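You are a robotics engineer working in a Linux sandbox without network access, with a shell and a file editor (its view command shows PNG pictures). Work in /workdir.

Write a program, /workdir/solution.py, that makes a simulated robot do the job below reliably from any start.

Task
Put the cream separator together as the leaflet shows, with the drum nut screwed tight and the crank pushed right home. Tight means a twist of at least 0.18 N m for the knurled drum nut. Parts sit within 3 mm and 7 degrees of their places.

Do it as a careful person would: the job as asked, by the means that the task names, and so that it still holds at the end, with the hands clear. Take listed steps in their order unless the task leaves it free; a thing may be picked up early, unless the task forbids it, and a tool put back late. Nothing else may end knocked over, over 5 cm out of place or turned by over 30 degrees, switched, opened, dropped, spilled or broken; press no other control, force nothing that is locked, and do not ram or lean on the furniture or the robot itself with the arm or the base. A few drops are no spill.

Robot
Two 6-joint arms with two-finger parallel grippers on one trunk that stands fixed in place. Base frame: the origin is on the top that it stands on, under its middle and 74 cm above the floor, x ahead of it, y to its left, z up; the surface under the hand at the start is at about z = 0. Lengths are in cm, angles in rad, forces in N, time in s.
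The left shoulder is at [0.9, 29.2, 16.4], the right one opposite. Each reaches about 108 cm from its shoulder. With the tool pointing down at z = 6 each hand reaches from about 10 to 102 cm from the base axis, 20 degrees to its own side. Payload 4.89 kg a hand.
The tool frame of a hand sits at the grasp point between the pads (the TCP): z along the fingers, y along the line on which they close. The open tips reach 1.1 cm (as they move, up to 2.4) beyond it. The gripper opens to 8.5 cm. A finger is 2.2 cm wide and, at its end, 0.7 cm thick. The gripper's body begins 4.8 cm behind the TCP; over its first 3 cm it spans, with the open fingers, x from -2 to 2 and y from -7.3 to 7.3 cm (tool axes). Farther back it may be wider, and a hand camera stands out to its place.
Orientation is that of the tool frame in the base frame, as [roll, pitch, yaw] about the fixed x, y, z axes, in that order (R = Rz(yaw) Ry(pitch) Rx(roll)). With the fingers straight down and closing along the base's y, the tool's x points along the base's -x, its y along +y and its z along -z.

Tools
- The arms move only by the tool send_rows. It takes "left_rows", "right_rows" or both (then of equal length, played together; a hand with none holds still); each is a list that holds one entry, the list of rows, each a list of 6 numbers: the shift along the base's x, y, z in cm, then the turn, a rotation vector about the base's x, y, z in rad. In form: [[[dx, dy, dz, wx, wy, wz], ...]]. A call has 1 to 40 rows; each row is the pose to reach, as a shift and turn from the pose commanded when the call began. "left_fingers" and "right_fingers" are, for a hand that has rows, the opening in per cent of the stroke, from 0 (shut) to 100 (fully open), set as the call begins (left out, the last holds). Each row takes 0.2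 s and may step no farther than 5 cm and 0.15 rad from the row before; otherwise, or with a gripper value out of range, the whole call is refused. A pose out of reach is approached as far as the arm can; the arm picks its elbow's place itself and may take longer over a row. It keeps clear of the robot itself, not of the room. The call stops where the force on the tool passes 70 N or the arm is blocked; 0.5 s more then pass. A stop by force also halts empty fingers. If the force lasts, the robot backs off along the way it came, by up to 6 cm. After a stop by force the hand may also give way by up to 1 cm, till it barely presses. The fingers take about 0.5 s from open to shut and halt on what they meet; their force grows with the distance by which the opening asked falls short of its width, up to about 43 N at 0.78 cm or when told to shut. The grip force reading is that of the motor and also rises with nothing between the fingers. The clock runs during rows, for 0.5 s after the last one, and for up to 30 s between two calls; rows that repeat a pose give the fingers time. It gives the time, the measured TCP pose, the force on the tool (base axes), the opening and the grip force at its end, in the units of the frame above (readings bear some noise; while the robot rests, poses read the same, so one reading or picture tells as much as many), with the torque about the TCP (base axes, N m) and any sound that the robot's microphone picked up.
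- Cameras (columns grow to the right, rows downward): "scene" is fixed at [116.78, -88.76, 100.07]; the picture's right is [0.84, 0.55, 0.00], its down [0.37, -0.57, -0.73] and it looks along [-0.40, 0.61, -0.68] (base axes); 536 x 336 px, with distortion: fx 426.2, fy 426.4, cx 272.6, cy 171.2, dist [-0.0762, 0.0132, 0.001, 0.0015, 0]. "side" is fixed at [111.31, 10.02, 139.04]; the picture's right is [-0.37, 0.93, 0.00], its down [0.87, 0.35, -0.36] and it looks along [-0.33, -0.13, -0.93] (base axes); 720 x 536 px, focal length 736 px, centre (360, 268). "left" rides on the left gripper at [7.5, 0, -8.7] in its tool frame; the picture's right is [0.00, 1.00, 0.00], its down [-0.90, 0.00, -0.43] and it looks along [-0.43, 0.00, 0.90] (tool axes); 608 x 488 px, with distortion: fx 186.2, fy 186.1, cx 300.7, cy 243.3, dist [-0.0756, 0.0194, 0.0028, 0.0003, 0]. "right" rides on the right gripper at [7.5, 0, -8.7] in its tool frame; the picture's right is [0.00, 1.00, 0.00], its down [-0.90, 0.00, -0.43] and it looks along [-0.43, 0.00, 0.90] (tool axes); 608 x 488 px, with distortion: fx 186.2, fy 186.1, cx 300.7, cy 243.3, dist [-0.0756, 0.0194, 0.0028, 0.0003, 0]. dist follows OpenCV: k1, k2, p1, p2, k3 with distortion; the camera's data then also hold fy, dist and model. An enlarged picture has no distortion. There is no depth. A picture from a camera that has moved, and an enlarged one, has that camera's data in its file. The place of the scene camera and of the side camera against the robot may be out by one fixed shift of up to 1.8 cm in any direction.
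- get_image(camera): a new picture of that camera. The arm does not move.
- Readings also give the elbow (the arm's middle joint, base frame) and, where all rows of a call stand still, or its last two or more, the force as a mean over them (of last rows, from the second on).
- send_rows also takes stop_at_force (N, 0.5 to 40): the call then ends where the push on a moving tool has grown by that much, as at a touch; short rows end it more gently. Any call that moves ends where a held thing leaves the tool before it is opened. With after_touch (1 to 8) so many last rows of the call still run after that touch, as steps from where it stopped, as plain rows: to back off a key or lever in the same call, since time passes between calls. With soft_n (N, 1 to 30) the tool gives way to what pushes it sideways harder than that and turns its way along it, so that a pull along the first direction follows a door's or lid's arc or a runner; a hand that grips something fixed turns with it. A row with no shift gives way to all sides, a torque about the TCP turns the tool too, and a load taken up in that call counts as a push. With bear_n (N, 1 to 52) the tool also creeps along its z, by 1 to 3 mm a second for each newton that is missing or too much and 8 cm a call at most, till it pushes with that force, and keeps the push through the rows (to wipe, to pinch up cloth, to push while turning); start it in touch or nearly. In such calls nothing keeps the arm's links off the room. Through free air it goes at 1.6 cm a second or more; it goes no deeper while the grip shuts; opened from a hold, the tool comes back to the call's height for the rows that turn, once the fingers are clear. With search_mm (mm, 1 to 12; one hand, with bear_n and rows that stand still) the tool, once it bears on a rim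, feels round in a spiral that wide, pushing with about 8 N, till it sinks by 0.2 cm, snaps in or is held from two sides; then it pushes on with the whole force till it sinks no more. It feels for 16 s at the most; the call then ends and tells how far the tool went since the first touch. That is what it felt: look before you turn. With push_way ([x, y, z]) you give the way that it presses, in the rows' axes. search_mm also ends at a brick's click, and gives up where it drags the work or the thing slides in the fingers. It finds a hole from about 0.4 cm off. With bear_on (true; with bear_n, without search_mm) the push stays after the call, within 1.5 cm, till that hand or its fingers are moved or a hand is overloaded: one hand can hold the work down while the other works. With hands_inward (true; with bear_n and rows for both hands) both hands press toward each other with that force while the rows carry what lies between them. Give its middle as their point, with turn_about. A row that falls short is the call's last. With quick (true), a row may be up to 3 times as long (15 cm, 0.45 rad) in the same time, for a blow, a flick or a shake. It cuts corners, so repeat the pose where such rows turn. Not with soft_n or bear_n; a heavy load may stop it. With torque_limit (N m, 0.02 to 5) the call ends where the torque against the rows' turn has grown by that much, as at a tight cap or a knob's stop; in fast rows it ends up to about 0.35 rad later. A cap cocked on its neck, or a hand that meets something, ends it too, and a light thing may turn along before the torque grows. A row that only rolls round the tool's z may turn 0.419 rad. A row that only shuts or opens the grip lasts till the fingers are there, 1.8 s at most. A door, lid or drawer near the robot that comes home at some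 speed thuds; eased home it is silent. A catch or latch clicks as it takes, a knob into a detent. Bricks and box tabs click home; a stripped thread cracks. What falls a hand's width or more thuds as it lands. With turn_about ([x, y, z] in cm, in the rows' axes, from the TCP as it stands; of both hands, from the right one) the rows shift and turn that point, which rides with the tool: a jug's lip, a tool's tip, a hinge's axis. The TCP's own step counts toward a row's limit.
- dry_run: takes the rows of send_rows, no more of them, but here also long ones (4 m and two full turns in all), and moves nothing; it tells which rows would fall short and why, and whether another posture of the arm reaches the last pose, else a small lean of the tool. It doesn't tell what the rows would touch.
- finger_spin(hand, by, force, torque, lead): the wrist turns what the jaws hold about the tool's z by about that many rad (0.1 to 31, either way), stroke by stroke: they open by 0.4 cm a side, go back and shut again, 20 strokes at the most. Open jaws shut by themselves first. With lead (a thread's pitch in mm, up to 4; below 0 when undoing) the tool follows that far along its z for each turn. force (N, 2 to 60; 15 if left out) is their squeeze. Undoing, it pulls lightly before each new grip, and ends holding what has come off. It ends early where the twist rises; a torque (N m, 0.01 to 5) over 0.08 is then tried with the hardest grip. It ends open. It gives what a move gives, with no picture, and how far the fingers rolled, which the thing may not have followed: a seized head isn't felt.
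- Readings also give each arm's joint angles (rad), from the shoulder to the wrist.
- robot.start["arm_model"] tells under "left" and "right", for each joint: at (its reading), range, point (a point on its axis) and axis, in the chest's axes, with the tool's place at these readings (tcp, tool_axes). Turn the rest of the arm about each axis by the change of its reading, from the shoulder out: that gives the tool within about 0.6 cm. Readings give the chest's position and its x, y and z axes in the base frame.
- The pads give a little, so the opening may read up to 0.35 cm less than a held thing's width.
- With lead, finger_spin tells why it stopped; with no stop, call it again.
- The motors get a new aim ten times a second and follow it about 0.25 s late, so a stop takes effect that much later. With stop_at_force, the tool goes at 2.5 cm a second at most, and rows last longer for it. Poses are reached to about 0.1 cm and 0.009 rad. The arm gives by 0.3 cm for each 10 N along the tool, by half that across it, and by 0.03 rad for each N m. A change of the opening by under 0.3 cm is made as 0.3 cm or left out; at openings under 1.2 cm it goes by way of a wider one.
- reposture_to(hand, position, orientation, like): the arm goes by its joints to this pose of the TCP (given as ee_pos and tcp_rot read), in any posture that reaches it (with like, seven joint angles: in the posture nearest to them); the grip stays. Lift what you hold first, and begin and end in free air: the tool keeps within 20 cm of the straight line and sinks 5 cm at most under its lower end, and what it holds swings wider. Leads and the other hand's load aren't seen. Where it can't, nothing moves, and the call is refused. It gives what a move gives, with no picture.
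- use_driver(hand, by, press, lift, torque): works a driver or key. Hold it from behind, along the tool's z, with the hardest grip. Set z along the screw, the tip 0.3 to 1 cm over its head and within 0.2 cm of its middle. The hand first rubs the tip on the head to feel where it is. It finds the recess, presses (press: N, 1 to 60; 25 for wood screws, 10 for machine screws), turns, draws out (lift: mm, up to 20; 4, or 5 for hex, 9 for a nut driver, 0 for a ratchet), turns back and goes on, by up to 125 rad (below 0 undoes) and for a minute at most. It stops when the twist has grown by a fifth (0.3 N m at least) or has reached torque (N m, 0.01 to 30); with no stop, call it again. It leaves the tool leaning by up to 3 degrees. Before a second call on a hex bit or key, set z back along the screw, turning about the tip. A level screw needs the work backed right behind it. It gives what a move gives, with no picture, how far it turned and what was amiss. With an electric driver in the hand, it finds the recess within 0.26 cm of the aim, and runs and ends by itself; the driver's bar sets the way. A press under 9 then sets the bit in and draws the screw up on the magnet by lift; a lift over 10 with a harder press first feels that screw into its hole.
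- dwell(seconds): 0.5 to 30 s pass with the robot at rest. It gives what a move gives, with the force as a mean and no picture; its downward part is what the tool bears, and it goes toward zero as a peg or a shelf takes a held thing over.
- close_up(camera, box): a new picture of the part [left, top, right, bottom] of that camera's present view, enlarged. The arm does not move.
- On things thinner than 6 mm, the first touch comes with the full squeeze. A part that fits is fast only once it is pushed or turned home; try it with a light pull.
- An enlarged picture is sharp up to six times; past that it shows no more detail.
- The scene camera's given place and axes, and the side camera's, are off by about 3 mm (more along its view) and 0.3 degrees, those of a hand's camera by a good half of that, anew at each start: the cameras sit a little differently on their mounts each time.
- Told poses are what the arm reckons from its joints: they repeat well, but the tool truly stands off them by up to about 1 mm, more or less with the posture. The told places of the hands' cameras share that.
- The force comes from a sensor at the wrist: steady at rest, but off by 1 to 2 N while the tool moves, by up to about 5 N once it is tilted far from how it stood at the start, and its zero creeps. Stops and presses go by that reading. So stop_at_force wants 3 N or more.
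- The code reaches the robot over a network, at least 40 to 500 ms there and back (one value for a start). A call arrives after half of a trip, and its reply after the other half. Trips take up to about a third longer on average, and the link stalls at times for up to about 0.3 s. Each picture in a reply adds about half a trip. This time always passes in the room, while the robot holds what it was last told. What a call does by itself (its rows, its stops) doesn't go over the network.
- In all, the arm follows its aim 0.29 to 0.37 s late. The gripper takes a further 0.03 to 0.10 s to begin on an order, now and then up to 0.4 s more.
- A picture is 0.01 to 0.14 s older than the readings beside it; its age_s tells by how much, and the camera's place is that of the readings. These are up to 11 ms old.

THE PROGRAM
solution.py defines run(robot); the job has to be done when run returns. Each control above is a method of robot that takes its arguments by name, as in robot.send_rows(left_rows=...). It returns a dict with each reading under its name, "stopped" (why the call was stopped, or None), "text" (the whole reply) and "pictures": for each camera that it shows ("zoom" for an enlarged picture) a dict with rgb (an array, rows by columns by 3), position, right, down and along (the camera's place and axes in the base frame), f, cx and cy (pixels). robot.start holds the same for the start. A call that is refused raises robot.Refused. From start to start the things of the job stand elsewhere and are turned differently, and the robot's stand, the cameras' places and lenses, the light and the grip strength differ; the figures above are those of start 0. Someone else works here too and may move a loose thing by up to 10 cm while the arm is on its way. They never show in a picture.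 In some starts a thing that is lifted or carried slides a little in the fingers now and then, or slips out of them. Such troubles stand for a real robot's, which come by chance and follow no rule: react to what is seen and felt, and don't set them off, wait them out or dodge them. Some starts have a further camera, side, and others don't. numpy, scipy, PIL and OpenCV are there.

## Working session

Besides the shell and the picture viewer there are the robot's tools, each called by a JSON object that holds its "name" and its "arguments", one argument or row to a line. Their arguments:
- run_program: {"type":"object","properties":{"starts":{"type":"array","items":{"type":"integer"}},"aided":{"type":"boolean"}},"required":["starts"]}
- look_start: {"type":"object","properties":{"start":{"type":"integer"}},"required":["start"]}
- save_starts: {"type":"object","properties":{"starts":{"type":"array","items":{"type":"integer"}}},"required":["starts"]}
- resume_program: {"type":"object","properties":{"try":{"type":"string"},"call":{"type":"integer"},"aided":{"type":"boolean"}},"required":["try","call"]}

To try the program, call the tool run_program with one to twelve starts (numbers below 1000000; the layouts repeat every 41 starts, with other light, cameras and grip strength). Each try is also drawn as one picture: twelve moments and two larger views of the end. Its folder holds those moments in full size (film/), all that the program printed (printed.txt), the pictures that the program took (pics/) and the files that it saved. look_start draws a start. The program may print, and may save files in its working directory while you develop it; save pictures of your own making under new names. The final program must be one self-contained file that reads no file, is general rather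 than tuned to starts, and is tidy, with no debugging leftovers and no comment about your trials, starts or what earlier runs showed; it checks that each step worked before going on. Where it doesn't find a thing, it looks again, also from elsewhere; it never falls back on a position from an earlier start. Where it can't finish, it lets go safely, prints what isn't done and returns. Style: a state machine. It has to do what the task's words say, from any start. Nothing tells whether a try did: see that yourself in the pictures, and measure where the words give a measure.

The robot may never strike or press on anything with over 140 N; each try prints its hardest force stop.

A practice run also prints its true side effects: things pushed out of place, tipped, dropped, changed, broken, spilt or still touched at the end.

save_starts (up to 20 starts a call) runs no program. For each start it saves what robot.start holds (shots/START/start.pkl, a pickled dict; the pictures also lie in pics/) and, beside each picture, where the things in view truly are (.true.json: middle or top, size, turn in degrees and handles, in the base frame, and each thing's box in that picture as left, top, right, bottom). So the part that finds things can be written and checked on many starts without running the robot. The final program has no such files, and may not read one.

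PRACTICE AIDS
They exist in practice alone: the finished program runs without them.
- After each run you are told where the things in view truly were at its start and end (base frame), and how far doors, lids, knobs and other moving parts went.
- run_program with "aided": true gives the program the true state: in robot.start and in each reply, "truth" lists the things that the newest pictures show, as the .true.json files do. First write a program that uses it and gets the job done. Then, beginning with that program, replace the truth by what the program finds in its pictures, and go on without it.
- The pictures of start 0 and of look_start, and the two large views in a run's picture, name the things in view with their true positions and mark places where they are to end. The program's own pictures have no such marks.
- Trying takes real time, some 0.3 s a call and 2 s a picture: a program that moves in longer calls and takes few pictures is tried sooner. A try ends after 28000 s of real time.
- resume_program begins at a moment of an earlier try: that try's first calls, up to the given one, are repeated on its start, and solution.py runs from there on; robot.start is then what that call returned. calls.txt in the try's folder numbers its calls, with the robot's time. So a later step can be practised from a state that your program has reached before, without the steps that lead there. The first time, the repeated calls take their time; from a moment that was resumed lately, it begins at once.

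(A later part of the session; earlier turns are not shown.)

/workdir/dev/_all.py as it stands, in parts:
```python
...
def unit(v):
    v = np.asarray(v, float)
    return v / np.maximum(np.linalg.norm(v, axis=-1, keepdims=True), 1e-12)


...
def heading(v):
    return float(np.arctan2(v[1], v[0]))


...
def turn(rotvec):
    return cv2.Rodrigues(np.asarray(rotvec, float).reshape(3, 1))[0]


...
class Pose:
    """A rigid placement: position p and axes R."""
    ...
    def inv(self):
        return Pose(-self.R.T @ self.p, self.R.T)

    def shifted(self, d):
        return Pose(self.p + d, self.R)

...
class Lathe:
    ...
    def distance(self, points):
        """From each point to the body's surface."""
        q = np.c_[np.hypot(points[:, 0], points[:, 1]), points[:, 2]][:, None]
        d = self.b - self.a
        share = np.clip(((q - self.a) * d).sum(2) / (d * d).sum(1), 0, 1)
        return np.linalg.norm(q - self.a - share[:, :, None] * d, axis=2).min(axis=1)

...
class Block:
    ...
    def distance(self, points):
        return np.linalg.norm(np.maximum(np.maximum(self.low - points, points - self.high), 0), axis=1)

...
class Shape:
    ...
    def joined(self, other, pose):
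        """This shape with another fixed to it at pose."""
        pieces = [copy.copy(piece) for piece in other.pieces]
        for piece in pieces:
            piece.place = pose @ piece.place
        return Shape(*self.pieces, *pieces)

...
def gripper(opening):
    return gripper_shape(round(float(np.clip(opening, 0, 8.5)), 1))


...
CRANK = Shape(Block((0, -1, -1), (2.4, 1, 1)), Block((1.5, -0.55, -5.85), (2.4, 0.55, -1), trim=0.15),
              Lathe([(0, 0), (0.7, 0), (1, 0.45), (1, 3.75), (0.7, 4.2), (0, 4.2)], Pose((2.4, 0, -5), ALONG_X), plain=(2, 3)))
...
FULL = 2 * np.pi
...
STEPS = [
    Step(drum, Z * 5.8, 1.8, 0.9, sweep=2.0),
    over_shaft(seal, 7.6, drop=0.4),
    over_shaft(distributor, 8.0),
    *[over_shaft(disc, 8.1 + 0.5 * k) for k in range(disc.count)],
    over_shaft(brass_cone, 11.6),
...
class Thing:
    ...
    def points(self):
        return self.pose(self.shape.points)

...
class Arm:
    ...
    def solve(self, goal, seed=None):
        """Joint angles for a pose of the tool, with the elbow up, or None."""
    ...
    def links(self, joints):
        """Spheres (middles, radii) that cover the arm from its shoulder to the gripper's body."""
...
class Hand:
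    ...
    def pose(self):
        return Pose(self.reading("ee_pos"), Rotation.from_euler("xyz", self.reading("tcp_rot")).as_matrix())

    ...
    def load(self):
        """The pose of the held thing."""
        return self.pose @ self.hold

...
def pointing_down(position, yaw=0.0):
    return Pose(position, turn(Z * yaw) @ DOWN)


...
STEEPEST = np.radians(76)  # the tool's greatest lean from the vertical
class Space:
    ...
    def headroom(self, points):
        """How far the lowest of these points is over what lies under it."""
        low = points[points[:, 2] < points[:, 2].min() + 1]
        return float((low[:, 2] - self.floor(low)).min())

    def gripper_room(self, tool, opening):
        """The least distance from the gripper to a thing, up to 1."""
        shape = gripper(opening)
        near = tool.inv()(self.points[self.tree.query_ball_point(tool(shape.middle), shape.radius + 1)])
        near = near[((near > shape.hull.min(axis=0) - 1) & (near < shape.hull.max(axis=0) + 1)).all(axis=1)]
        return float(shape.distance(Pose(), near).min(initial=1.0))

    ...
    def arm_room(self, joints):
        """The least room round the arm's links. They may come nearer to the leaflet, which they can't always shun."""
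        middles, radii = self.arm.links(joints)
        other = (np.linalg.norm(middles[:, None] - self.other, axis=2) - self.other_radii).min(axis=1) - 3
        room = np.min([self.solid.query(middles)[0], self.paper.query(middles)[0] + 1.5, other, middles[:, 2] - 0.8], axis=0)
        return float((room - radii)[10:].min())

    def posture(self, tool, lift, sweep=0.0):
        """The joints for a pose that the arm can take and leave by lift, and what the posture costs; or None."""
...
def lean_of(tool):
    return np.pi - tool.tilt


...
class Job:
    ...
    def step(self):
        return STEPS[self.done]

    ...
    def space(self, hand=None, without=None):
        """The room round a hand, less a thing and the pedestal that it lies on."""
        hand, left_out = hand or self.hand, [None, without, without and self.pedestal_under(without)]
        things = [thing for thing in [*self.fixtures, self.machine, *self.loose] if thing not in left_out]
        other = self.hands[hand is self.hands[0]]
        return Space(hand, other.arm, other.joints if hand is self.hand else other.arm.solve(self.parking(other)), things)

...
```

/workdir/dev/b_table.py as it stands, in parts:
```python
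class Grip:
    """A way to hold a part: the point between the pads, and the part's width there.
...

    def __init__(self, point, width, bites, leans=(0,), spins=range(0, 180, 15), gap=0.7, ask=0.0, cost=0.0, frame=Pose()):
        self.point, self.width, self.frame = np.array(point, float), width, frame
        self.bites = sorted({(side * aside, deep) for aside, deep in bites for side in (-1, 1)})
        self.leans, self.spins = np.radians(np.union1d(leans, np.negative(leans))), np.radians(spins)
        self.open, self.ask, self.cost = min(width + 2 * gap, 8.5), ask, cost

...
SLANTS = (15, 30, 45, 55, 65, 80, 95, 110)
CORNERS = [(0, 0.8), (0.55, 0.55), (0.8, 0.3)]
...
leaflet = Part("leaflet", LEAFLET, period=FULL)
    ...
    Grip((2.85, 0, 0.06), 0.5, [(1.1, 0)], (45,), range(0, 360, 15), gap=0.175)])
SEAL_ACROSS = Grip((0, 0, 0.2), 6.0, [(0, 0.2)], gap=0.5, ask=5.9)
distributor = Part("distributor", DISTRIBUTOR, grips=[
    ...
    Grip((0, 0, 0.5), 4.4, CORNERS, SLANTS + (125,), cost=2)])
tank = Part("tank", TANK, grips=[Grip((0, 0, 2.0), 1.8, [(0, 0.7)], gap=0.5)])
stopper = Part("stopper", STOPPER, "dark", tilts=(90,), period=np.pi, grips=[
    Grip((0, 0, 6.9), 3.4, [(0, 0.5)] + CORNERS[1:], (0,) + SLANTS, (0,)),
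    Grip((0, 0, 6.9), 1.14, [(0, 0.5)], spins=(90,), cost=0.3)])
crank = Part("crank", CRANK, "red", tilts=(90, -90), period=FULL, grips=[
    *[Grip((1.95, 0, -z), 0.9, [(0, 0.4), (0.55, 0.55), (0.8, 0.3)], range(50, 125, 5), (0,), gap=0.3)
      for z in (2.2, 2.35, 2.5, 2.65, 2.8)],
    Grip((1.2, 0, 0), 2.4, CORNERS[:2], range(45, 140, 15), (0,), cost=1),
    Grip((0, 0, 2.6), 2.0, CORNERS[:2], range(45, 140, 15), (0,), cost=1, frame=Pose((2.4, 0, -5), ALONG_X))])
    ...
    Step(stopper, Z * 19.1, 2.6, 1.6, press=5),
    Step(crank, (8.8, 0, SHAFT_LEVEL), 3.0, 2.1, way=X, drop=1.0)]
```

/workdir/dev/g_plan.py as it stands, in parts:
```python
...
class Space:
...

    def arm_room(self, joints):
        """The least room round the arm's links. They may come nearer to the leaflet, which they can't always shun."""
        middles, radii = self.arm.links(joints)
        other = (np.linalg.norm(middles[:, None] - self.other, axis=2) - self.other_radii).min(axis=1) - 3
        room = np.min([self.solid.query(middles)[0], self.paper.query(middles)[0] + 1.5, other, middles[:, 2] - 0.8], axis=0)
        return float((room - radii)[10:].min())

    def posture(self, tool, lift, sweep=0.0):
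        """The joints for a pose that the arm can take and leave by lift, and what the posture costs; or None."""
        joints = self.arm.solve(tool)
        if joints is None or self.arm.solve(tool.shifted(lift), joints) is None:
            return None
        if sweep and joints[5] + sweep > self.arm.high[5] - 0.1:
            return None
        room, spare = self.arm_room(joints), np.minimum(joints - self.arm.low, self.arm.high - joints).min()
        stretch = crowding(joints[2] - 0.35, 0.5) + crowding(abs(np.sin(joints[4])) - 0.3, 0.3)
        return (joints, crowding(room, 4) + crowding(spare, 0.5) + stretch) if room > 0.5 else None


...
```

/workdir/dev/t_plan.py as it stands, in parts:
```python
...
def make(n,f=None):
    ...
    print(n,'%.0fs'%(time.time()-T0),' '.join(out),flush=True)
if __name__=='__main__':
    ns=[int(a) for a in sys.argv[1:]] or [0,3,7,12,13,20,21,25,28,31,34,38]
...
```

```bash
cd /workdir/dev; cat > t_why.py <<'E'
from t_plan import *
import collections
def why_seat(sp,grip,hold,step,M):
    seat=M@step.seat.shifted(step.way*step.drop); leave=M.R@step.way*(step.travel-step.drop); o=[]
    for yaw in np.arange(0,FULL-.01,step.part.period or np.pi/8):
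        tool=seat@Pose(R=turn(Z*yaw))@hold.inv()
        if lean_of(tool)>STEEPEST: o.append('steep'); continue
        if sp.headroom(tool(gripper(grip.open).hull))<.05: o.append('floor'); continue
        j=sp.arm.solve(tool)
        if j is None: o.append('ik'); continue
        if sp.posture(tool,leave+3*Z,step.sweep) is None: o.append('arm' if sp.arm_room(j)<=.5 else 'lift'); continue
        room=min(sp.gripper_room(tool.shifted(leave*s+.3*unit(leave)),grip.open) for s in (0,.3,.6,1))
        o.append('room' if room<=.08 else 'OK')
    return 'OK' if 'OK' in o else '/'.join(sorted(set(o)))
def why(J,thing,hand):
    sp=J.space(hand,thing); pose=thing.pose; C=collections.Counter()
    if thing.part.period == 0 and pose.tilt > 0.05: pose = pose @ Pose(R=turn(Z * heading(np.cross(pose.R.T @ Z, Z))))
    for grip in thing.part.grips:
        for cost,local in grip.holds:
            tool=pose@local
            if not(lean_of(tool) < STEEPEST - 0.25 and abs(tool.R[2, 1]) < 0.45): continue
            if min(sp.headroom(tool(gripper(w).hull)) for w in (grip.open, grip.width)) < 0.04: C['floor']+=1; continue
            if min(gripper(grip.open).distance(tool.shifted(Z * dz), thing.points).min() for dz in (0, 1, 2.5)) < 0.03: C['own']+=1; continue
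            if sp.gripper_room(tool,grip.open)<.12: C['room']+=1; continue
            p=sp.posture(tool,8*Z)
            if p is None: j=hand.arm.solve(tool); C['ik' if j is None else 'arm%.0f'%sp.arm_room(j)]+=1; continue
            C['seat:'+why_seat(sp,grip,tool.inv()@pose,J.step,J.machine.pose)]+=1
    print(' ',thing.part.name,np.round(thing.middle),'ax',np.round(thing.pose.axis,1),hand.side,dict(C))
def at(n,part,f=None):
    J=make(n,f); k=[s.part for s in STEPS].index(part); J.done=k
    for s in STEPS[:k]:
        J.machine.shape=J.machine.shape.joined(s.part.shape,s.seat); J.loose.remove([t for t in J.loose if t.part is s.part][0])
    print(n,'stand',np.round(J.machine.pose.p),np.round(np.degrees(J.machine.pose.yaw)),'leaflet',np.round([t.pose.p for t in J.fixtures if t.part is leaflet][0]))
    for h in J.hands: why(J,[t for t in J.loose if t.part is part][0],h)
    return J
if __name__=='__main__':
    for a in sys.argv[1:]:
        n,p=a.split(':'); at(int(n),G[p])
E
python3 t_why.py 7:stopper 25:stopper 31:stopper 12:stopper 34:stopper 13:steel_spout 13:tank 7:crank 12:crank 21:crank 38:crank 20:crank
```

```text
7 stand [55.  9.  0.] 95.0 leaflet [38. 15.  0.]
  stopper [ 58. -14.   2.] ax [ 0.9  0.4 -0. ] right {'floor': 55, 'room': 15}
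  stopper [ 58. -14.   2.] ax [ 0.9  0.4 -0. ] left {'floor': 55, 'room': 15}
25 stand [48.  7.  0.] 103.0 leaflet [28.  3.  0.]
  stopper [ 45. -15.   2.] ax [-0.7  0.7  0. ] right {'floor': 57, 'room': 13}
  stopper [ 45. -15.   2.] ax [-0.7  0.7  0. ] left {'floor': 57, 'room': 13}
31 stand [60. 15.  0.] 0.0 leaflet [37. 13.  0.]
  stopper [ 55. -11.   1.] ax [ 0.6 -0.8  0. ] right {'floor': 57, 'room': 13}
  stopper [ 55. -11.   1.] ax [ 0.6 -0.8  0. ] left {'floor': 57, 'room': 13}
12 stand [45.  8.  0.] 89.0 leaflet [27.  6.  0.]
  stopper [ 41. -20.   1.] ax [ 1.  -0.3  0. ] right {'floor': 57, 'seat:steep': 4, 'room': 9}
  stopper [ 41. -20.   1.] ax [ 1.  -0.3  0. ] left {'floor': 57, 'arm-3': 2, 'arm-2': 2, 'room': 9}
34 stand [57. 12.  0.] -113.0 leaflet [37.  6.  0.]
  stopper [ 53. -20.   1.] ax [ 0.8  0.6 -0. ] right {'floor': 55, 'room': 13, 'seat:steep': 2}
  stopper [ 53. -20.   1.] ax [ 0.8  0.6 -0. ] left {'floor': 55, 'room': 13, 'seat:steep': 2}
13 stand [44. 10.  0.] 89.0 leaflet [28. 16.  0.]
  steel spout [59. 42.  4.] ax [ 0. -0.  1.] right {'ik': 24}
  steel spout [59. 42.  4.] ax [ 0. -0.  1.] left {'arm-2': 23, 'ik': 1}
13 stand [44. 10.  0.] 89.0 leaflet [28. 16.  0.]
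  tank [35. 43.  4.] ax [0. 0. 1.] right {'arm6': 22, 'ik': 2}
  tank [35. 43.  4.] ax [0. 0. 1.] left {'arm0': 23, 'ik': 1}
7 stand [55.  9.  0.] 95.0 leaflet [38. 15.  0.]
  crank [53. -8.  2.] ax [1. 0. 0.] right {'floor': 192, 'seat:steep': 136, 'own': 442, 'seat:floor': 8, 'seat:arm': 48, 'seat:room': 1, 'room': 4, 'arm-0': 2, 'arm-4': 1}
  crank [53. -8.  2.] ax [1. 0. 0.] left {'floor': 192, 'seat:steep': 28, 'own': 442, 'arm-2': 55, 'arm-3': 20, 'arm-1': 36, 'arm0': 16, 'seat:arm': 28, 'arm-0': 8, 'arm-4': 5, 'room': 4}
12 stand [45.  8.  0.] 89.0 leaflet [27.  6.  0.]
  crank [43. -8.  2.] ax [ 1.  0. -0.] right {'floor': 194, 'seat:steep': 136, 'own': 440, 'seat:floor': 8, 'seat:arm': 46, 'arm0': 2, 'seat:room': 1, 'room': 7}
  crank [43. -8.  2.] ax [ 1.  0. -0.] left {'floor': 194, 'arm-0': 28, 'own': 440, 'arm-2': 48, 'arm-4': 8, 'arm-3': 49, 'seat:floor': 1, 'arm0': 22, 'seat:ik': 1, 'seat:arm': 16, 'arm-1': 14, 'seat:steep': 6, 'room': 7}
21 stand [54. -6.  0.] 92.0 leaflet [37. -6.  0.]
  crank [ 53. -22.   2.] ax [ 1. -0.  0.] right {'floor': 202, 'seat:steep': 72, 'own': 434, 'ik': 87, 'seat:floor': 8, 'seat:arm': 21, 'arm-1': 2, 'room': 8}
  crank [ 53. -22.   2.] ax [ 1. -0.  0.] left {'floor': 202, 'arm-0': 22, 'own': 434, 'arm-2': 40, 'arm-3': 47, 'arm0': 18, 'seat:floor': 1, 'seat:arm': 11, 'arm2': 6, 'ik': 21, 'arm-4': 8, 'arm-1': 10, 'arm1': 2, 'seat:steep': 4, 'room': 8}
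38 stand [56.  3.  0.] 90.0 leaflet [38.  2.  0.]
  crank [ 53. -14.   2.] ax [ 1. -0.  0.] right {'floor': 182, 'seat:steep': 134, 'own': 452, 'seat:floor': 8, 'seat:arm': 48, 'arm-2': 2, 'seat:room': 1, 'room': 4, 'arm0': 2, 'arm-4': 1}
  crank [ 53. -14.   2.] ax [ 1. -0.  0.] left {'floor': 182, 'seat:steep': 28, 'own': 452, 'arm-2': 58, 'arm-3': 26, 'arm-1': 26, 'seat:floor': 1, 'arm0': 22, 'seat:arm': 21, 'arm-0': 8, 'arm-4': 5, 'ik': 1, 'room': 4}
20 stand [55.  4.  0.] 90.0 leaflet [37.  5.  0.]
  crank [53. -8.  2.] ax [1. 0. 0.] right {'floor': 192, 'seat:steep': 128, 'own': 442, 'seat:floor': 7, 'seat:arm': 7, 'room': 54, 'arm-2': 2, 'seat:room': 1, 'arm0': 1}
  crank [53. -8.  2.] ax [1. 0. 0.] left {'floor': 192, 'seat:steep': 20, 'own': 442, 'arm0': 4, 'arm-3': 31, 'arm-2': 60, 'arm-1': 17, 'arm-0': 10, 'room': 54, 'arm-4': 4}
```

```bash
cd /workdir/dev; cat > t_v.py <<'E'
from t_why import *
J=make(13); h=J.hands[1]; sp=J.space(h)
for p in ((59,42,7),(35,43,4),(44,10,19)):
    j=h.arm.solve(pointing_down(p)); m,r=h.arm.links(j); d=sp.paper.query(m)[0]-r; i=np.argsort(d)[:3]; print(p,np.round(j,2),[(k,np.round(m[k]).tolist(),r[k],round(d[k],1)) for k in i],len(m))
print([ (t.pose.p,np.degrees(t.pose.yaw),t.points.min(0),t.points.max(0)) for t in J.fixtures if t.part is leaflet])
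import itertools
print([(k,len(list(g))) for k,g in itertools.groupby(r)])
E
python3 t_v.py; grep -n "13" /workdir/runs/011_start13/printed.txt | head -20; cat e6.py e8.py | head -30
```

```text
(59, 42, 7) [-0.25  0.28  2.01  2.3   1.57 -0.26] [(np.int64(12), [11.0, 32.0, 25.0], np.float64(5.0), np.float64(-3.1)), (np.int64(13), [12.0, 33.0, 28.0], np.float64(5.0), np.float64(-2.8)), (np.int64(11), [11.0, 31.0, 23.0], np.float64(5.0), np.float64(-1.6))] 69
(35, 43, 4) [-0.51 -0.24  2.66  2.42  1.57 -0.51] [(np.int64(7), [14.0, 28.0, 16.0], np.float64(6.0), np.float64(-1.8)), (np.int64(12), [9.0, 31.0, 26.0], np.float64(5.0), np.float64(-1.2)), (np.int64(11), [10.0, 31.0, 23.0], np.float64(5.0), np.float64(-1.2))] 69
(44, 10, 19) [0.43 0.05 1.94 1.98 1.57 0.43] [(np.int64(13), [2.0, 33.0, 28.0], np.float64(5.0), np.float64(6.1)), (np.int64(0), [6.0, 42.0, 16.0], np.float64(6.0), np.float64(6.2)), (np.int64(12), [2.0, 32.0, 26.0], np.float64(5.0), np.float64(6.2))] 69
[(array([27.9409124 , 15.68968027,  0.        ]), np.float64(-1.8493682248647612), array([11.91139416, -5.29615415,  0.02320508]), array([28.51867565, 37.17443299, 26.15396719]))]
[(np.float64(6.0), 8), (np.float64(5.0), 19), (np.float64(5.5), 6), (np.float64(3.9), 18), (np.float64(4.3), 18)]
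3:[62, 40.4, 14] [61.95, 40.4, 14.01] [-0.213, 0.244, 0.0, 1.845, 2.091, 1.573, -0.209] None [-0.3, -0.2, -0.1] ["left joints allow a turn about the tool's z of: [2.793, -3.142]"]
5:[45, 40, 14] [44.99, 40.02, 13.97] [-0.298, -0.166, 0.0, 2.276, 2.112, 1.573, -0.297] None [1.1, 0.3, -0.7] ["left joints allow a turn about the tool's z of: [2.618, -3.316]"]
def run(robot):
    b=Bot(robot)
    def st(tag):
        r=b.last; print(tag,r['left_ee_pos'],r['left_joint angles'],r['stopped'],r['left_contact_force'],[l for l in r['text'].split('\n') if not l.startswith(('clock','left_','right_','chest'))][:3])
    b.go('left',[55,30,25],hold=2); st('a'); b.zoom('scene',[14,26,22],30)
    for p in ([50,33.4,14],[62,40.4,14],[66,44,14],[45,40,14],[37.3,43.5,14],[33,47,14]):
        b.go('left',p,step=1.5,hold=2); st(str(p)); b.zoom('scene',[14,26,22],30)
    b.go('left',[55,15,32],hold=2); st('end'); b.zoom('scene',[14,26,22],30)
def run(robot):
    link,R,L=resumed(robot,0); h=R
    R.correction=Pose([-0.048,0.05,0],turn([0.00482,-0.00025,-0.00012])); S=np.array([50.38,10.19,0])
    R.move(tool_at([*S[:2],20]),opening=5); R.feel(tool_at([*S[:2],7.5])); show(R,'palm')
    R.play([R.pose]*8,bear_n=25); show(R,'press'); L.look([S+Z*9],6); print(tr(link,'drum bottom'))
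    R.move(tool_at([*S[:2],22]))
    pick(R,SEAL,upright([39.4,-30.2,1.7]),'drum seal',6.1,-0.2,1.2,up=3); show(R,'up')
    carry(R,S,16.5); R.look([S+Z*16.5],5); print(tr(link,'drum seal'))
    R.feel(level_over(R,S,7.7)); show(R,'down'); print(ps(R.pose@R.hold)); L.look([S+Z*9],5); print(tr(link,'drum seal'))
    R.fingers(7); show(R,'open'); L.look([S+Z*9],5); print(tr(link,'drum seal'))
    R.move(tool_at([*S[:2],20])); R.look([S+Z*8],4); print(tr(link,'drum seal'))
```

View /workdir/shots/13/pics/000_side.png

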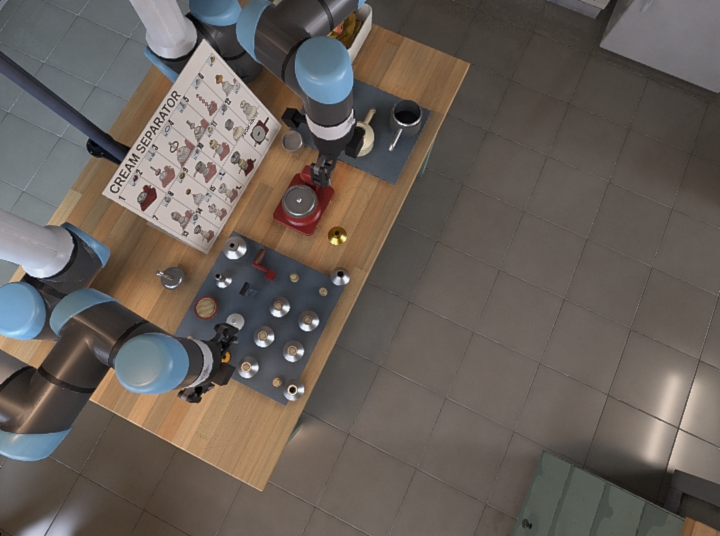

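```bash
cd /workdir/dev; python3 - <<'E'
p='/workdir/dev/g_plan.py'; s=open(p).read()
a=s.index('    def arm_room'); b=s.index('    def posture')
s=s[:a]+'''    def arm_room(self, joints):
        """The least room round the arm's links. The upper arm can't always keep wholly clear of the leaflet."""
        middles, radii = self.arm.links(joints)
        other = (np.linalg.norm(middles[:, None] - self.other, axis=2) - self.other_radii).min(axis=1) - 3
        paper = self.paper.query(middles)[0] - radii
        paper = np.where(radii >= 5, np.maximum(paper, 3.5 + 0.4 * paper), paper + 0.5)
        return float(min(paper.min(), (np.min([self.solid.query(middles)[0], other, middles[:, 2] - 0.8], axis=0) - radii).min()))

'''+s[b:]
open(p,'w').write(s)
p='/workdir/dev/b_table.py'; s=open(p).read()
s=s.replace("gap=0.7, ask","gap=0.5, ask").replace("[(0, 0.2)], gap=0.5, ask=5.9","[(0, 0.2)], ask=5.9").replace("[(0, 0.7)], gap=0.5)","[(0, 0.7)])")
s=s.replace('''    *[Grip((1.95, 0, -z), 0.9, [(0, 0.4), (0.55, 0.55), (0.8, 0.3)], range(50, 125, 5), (0,), gap=0.3)
      for z in (2.2, 2.35, 2.5, 2.65, 2.8)],
''','''    *[Grip((1.95, 0, -z), 0.9, [(0.7, 0.4)], (30, 37, 45, 55, 65, 75), (0,), gap=0.3) for z in np.arange(2.2, 3.7, 0.15)],
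''')
s=s.replace('''    Grip((0, 0, 6.9), 3.4, [(0, 0.5)] + CORNERS[1:], (0,) + SLANTS, (0,)),
''','''    Grip((0, 0, 6.9), 3.4, [(0, 0.45), (0.75, 0.35), (0.8, 0.25)], (0,) + SLANTS, (0,), gap=0.4),
    *[Grip((0, 0, z), 1.0, [(0, 0.35), (0.8, 0.25)], SLANTS, (0,), gap=0.4, cost=0.5) for z in (2.5, 3.5, 4.5)],
''')
s=s.replace("way=X, drop=1.0","way=X, drop=1.2")
open(p,'w').write(s)
E
timeout 550 python3 t_plan.py
```

```text
0 14s seal:r2.4/45>45 crank:l3.0/34>55
3 18s seal:r2.4/45>45 distrib:r1.9/30>30(3s) float c:l1.3/30>30 crank:l4.4/35>55
7 15s seal:r2.4/45>45(3s) cone di:r0.7/24>0 stopper:r4.3/47>45 crank:r5.9/15>DOWN
12 15s seal:r2.4/45>45 drum nu:r0.8/18>0 float c:l0.5/19>0 stopper:r4.6/58>30 crank:r5.9/16>DOWN
13 14s seal:r2.4/45>45 tank:l1.5/0>0 stopper:r9.1/27>DOWN crank:r5.9/24>DOWN
20 15s drum bo:r10.8/19>DOWN seal:r2.4/45>45 cone di:r0.3/17>0 stopper:r3.5/29>55 crank:r6.3/15>DOWN
21 13s drum bo:r11.4/3>DOWN seal:r2.4/45>45 crank:r5.9/15>DOWN
25 14s seal:r2.4/45>45 stopper:l8.8/10>DOWN crank:l6.4/53>DOWN
28 19s drum bo:r7.0/16>DOWN(4s) seal:r2.4/45>45 tank:l1.8/0>0 stopper:l2.9/31>55 crank:l2.6/35>55
31 19s drum bo:r5.9/5>DOWN(3s) seal:r2.4/45>45(4s) stopper:r9.3/23>DOWN crank:l5.3/24>65
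34 15s seal:r2.4/45>45 cone di:r0.2/18>0 stopper:r6.8/4>DOWN crank:r2.7/35>55
38 15s seal:r2.4/45>45 float c:l0.3/18>0 stopper:r2.4/34>55 crank:r5.9/15>DOWN
```

```bash
cd /workdir/dev; python3 t_why.py 7:crank 13:crank 25:crank 13:stopper 25:stopper 31:stopper 34:stopper| cut -c1-260; python3 - <<'E'
import json,glob
o=[]
for n in range(40):
    for f in glob.glob(f'/workdir/shots/{n}/pics/*.true.json'):
        t=[t for t in json.load(open(f))['things'] if t['name']=='separator stand']
        if t: o.append(int(t[0]['yaw'])); break
print(o)
E
```

```text
7 stand [55.  9.  0.] 95.0 leaflet [38. 15.  0.]
  crank [53. -8.  2.] ax [1. 0. 0.] right {'seat:floor': 4, 'own': 106, 'seat:arm': 25, 'floor': 152, 'seat:room': 1, 'room': 5, 'seat:steep': 28, 'arm-0': 2, 'arm-4': 1}
  crank [53. -8.  2.] ax [1. 0. 0.] left {'arm-1': 16, 'own': 106, 'seat:arm': 18, 'floor': 152, 'room': 5, 'arm-2': 2, 'seat:steep': 6, 'arm-4': 5, 'arm-3': 6, 'arm0': 2, 'arm-0': 6}
13 stand [44. 10.  0.] 89.0 leaflet [28. 16.  0.]
  crank [43. -9.  2.] ax [1. 0. 0.] right {'seat:floor': 4, 'own': 106, 'seat:arm': 25, 'floor': 152, 'room': 5, 'seat:steep': 28, 'seat:room': 1, 'arm0': 2, 'arm-4': 1}
  crank [43. -9.  2.] ax [1. 0. 0.] left {'arm0': 2, 'own': 106, 'seat:ik': 6, 'floor': 152, 'seat:arm': 16, 'room': 5, 'arm-0': 10, 'arm-1': 8, 'arm-2': 8, 'arm-3': 2, 'arm-4': 5, 'seat:steep': 4}
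25 stand [48.  7.  0.] 103.0 leaflet [28.  3.  0.]
  crank [43. -8.  2.] ax [ 1. -0.  0.] right {'seat:floor': 4, 'own': 106, 'seat:arm': 24, 'floor': 154, 'seat:room': 2, 'room': 6, 'arm-3': 2, 'seat:steep': 24, 'arm0': 2}
  crank [43. -8.  2.] ax [ 1. -0.  0.] left {'arm-1': 12, 'own': 106, 'arm0': 10, 'floor': 154, 'seat:arm': 9, 'seat:room': 1, 'room': 6, 'arm-2': 8, 'seat:steep': 6, 'arm-3': 6, 'arm-4': 2, 'arm-0': 4}
13 stand [44. 10.  0.] 89.0 leaflet [28. 16.  0.]
  stopper [ 19. -11.   3.] ax [-0.7 -0.1 -0.7] right {'seat:steep': 58, 'floor': 21, 'own': 5}
  stopper [ 19. -11.   3.] ax [-0.7 -0.1 -0.7] left {'arm-3': 50, 'floor': 21, 'arm-2': 2, 'arm-4': 6, 'own': 5}
25 stand [48.  7.  0.] 103.0 leaflet [28.  3.  0.]
  stopper [ 45. -15.   2.] ax [-0.7  0.7  0. ] right {'floor': 120, 'room': 66, 'seat:steep': 4, 'seat:ik/room': 2, 'own': 4}
  stopper [ 45. -15.   2.] ax [-0.7  0.7  0. ] left {'floor': 120, 'room': 66, 'ik': 3, 'seat:steep': 1, 'arm-2': 2, 'own': 4}
31 stand [60. 15.  0.] 0.0 leaflet [37. 13.  0.]
  stopper [ 55. -11.   1.] ax [ 0.6 -0.8  0. ] right {'floor': 127, 'seat:steep': 4, 'room': 61, 'own': 4}
  stopper [ 55. -11.   1.] ax [ 0.6 -0.8  0. ] left {'floor': 127, 'arm-1': 4, 'room': 61, 'own': 4}
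34 stand [57. 12.  0.] -113.0 leaflet [37.  6.  0.]
  stopper [ 53. -20.   1.] ax [ 0.8  0.6 -0. ] right {'floor': 105, 'room': 79, 'seat:steep': 6, 'seat:ik/room': 2, 'own': 4}
  stopper [ 53. -20.   1.] ax [ 0.8  0.6 -0. ] left {'floor': 105, 'room': 79, 'seat:steep': 6, 'arm-0': 2, 'own': 4}
[-86, 11, 10, 25, 27, 83, 96, 94, -93, -26, -135, -64, 88, 90, 94, -53, 107, -154, -98, 86, 90, 91, 174, 32, 86, 103, 137, 172, -25, 94, 120, 1, 78, 70, -112, 90, -121, -96, 91, 86]
```

```bash
cd /workdir/dev; cat > t_v.py <<'E'
from t_why import *
import io,contextlib
P=Pose(Z*1,turn(X*np.pi/2)); pts=P(CRANK.points)
for lean in (20,25,30,35,40,45,55,65):
    ok=[]
    for z in np.arange(2,4.2,.1):
        g=Grip((1.95,0,-z),.9,[(.7,.4)],(lean,),(0,),gap=.3)
        for c,l in g.holds:
            t=P@l
            if lean_of(t)<1.3 and t(gripper(g.open).hull)[:,2].min()>.05 and min(gripper(g.open).distance(t.shifted(Z*dz),pts).min() for dz in (0,1,2.5))>.03 and t.R[2,0]>0: ok.append(round(z,1))
    print(lean,ok)
for n in (7,12,13,20,21,25,38):
    with contextlib.redirect_stdout(io.StringIO()): J=at(n,crank)
    for h in J.hands:
        sp=J.space(h,J.loose[0]); o=[]
        for lean in (20,25,30,35,40,45,55):
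            g=Grip((1.95,0,-3),.9,[(.7,.4)],(lean,),(0,),gap=.3); r=[]
            for c,l in g.holds:
                t=P@l
                if lean_of(t)<1.3 and t(gripper(g.open).hull)[:,2].min()>.05 or (lean<30 and t.R[2,0]>0 and lean_of(t)<1.3):
                    t=J.machine.pose@J.step.seat.shifted(X*1.2)@l; j=h.arm.solve(t)
                    r.append('%.1f/%.1f'%(sp.arm_room(j),sp.gripper_room(t,g.open)) if j is not None else 'ik')
            o.append('%d:%s'%(lean,r[0] if r else '-'))
        print(n,h.side,np.round(J.machine.pose.p[:2]),' '.join(o))
E
python3 t_v.py
```

```text
20 []
25 []
30 []
35 [np.float64(3.2)]
40 [np.float64(2.9), np.float64(3.0), np.float64(3.1)]
45 [np.float64(2.7), np.float64(2.8), np.float64(2.9), np.float64(3.0)]
55 [np.float64(2.3), np.float64(2.4), np.float64(2.5), np.float64(2.6)]
65 [np.float64(2.0), np.float64(2.1), np.float64(2.2), np.float64(2.3)]
7 right [55.  9.] 20:-1.4/0.0 25:-0.6/0.0 30:0.9/0.0 35:2.5/0.0 40:0.5/0.0 45:-1.7/0.0 55:-3.4/0.2
7 left [55.  9.] 20:3.0/0.0 25:3.8/0.0 30:2.4/0.0 35:0.1/0.0 40:-2.0/0.0 45:-3.7/0.0 55:-3.5/0.2
12 right [45.  8.] 20:-2.1/0.0 25:-3.3/0.0 30:-2.4/0.0 35:-0.8/0.0 40:0.6/0.0 45:0.3/0.0 55:-3.5/0.2
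12 left [45.  8.] 20:3.0/0.0 25:3.8/0.0 30:3.0/0.0 35:0.7/0.0 40:-1.4/0.0 45:-3.5/0.0 55:-3.4/0.2
13 right [44. 10.] 20:-2.1/0.0 25:-3.4/0.0 30:-2.7/0.0 35:-1.1/0.0 40:0.4/0.0 45:-0.9/0.0 55:-3.5/0.2
13 left [44. 10.] 20:3.0/0.0 25:3.8/0.0 30:1.6/0.0 35:-0.6/0.0 40:-2.7/0.0 45:-3.6/0.0 55:-3.3/0.2
20 right [55.  4.] 20:-1.8/0.0 25:-1.3/0.0 30:0.3/0.0 35:1.8/0.0 40:1.4/0.0 45:-0.8/0.0 55:-3.5/0.2
20 left [55.  4.] 20:3.0/0.0 25:3.8/0.0 30:3.9/0.0 35:1.7/0.0 40:-0.5/0.0 45:-2.6/0.0 55:-3.6/0.2
21 right [54. -6.] 20:-0.3/0.0 25:0.7/0.0 30:2.3/0.0 35:1.9/0.0 40:-0.3/0.0 45:-2.5/0.0 55:-3.6/0.2
21 left [54. -6.] 20:3.0/0.0 25:3.8/0.0 30:2.9/0.0 35:0.7/0.0 40:-1.5/0.0 45:-3.4/0.0 55:-3.4/0.2
25 right [48.  7.] 20:-0.7/0.0 25:0.4/0.0 30:2.0/0.0 35:3.5/0.0 40:1.7/0.0 45:-0.4/0.0 55:-3.2/0.2
25 left [48.  7.] 20:3.0/0.0 25:3.8/0.0 30:3.8/0.0 35:1.6/0.0 40:-0.6/0.0 45:-2.6/0.0 55:-3.5/0.2
38 right [56.  3.] 20:-1.6/0.0 25:-0.9/0.0 30:0.6/0.0 35:2.2/0.0 40:1.5/0.0 45:-0.7/0.0 55:-3.2/0.2
38 left [56.  3.] 20:3.0/0.0 25:3.8/0.0 30:3.8/0.0 35:1.6/0.0 40:-0.5/0.0 45:-2.6/0.0 55:-3.3/0.2
```

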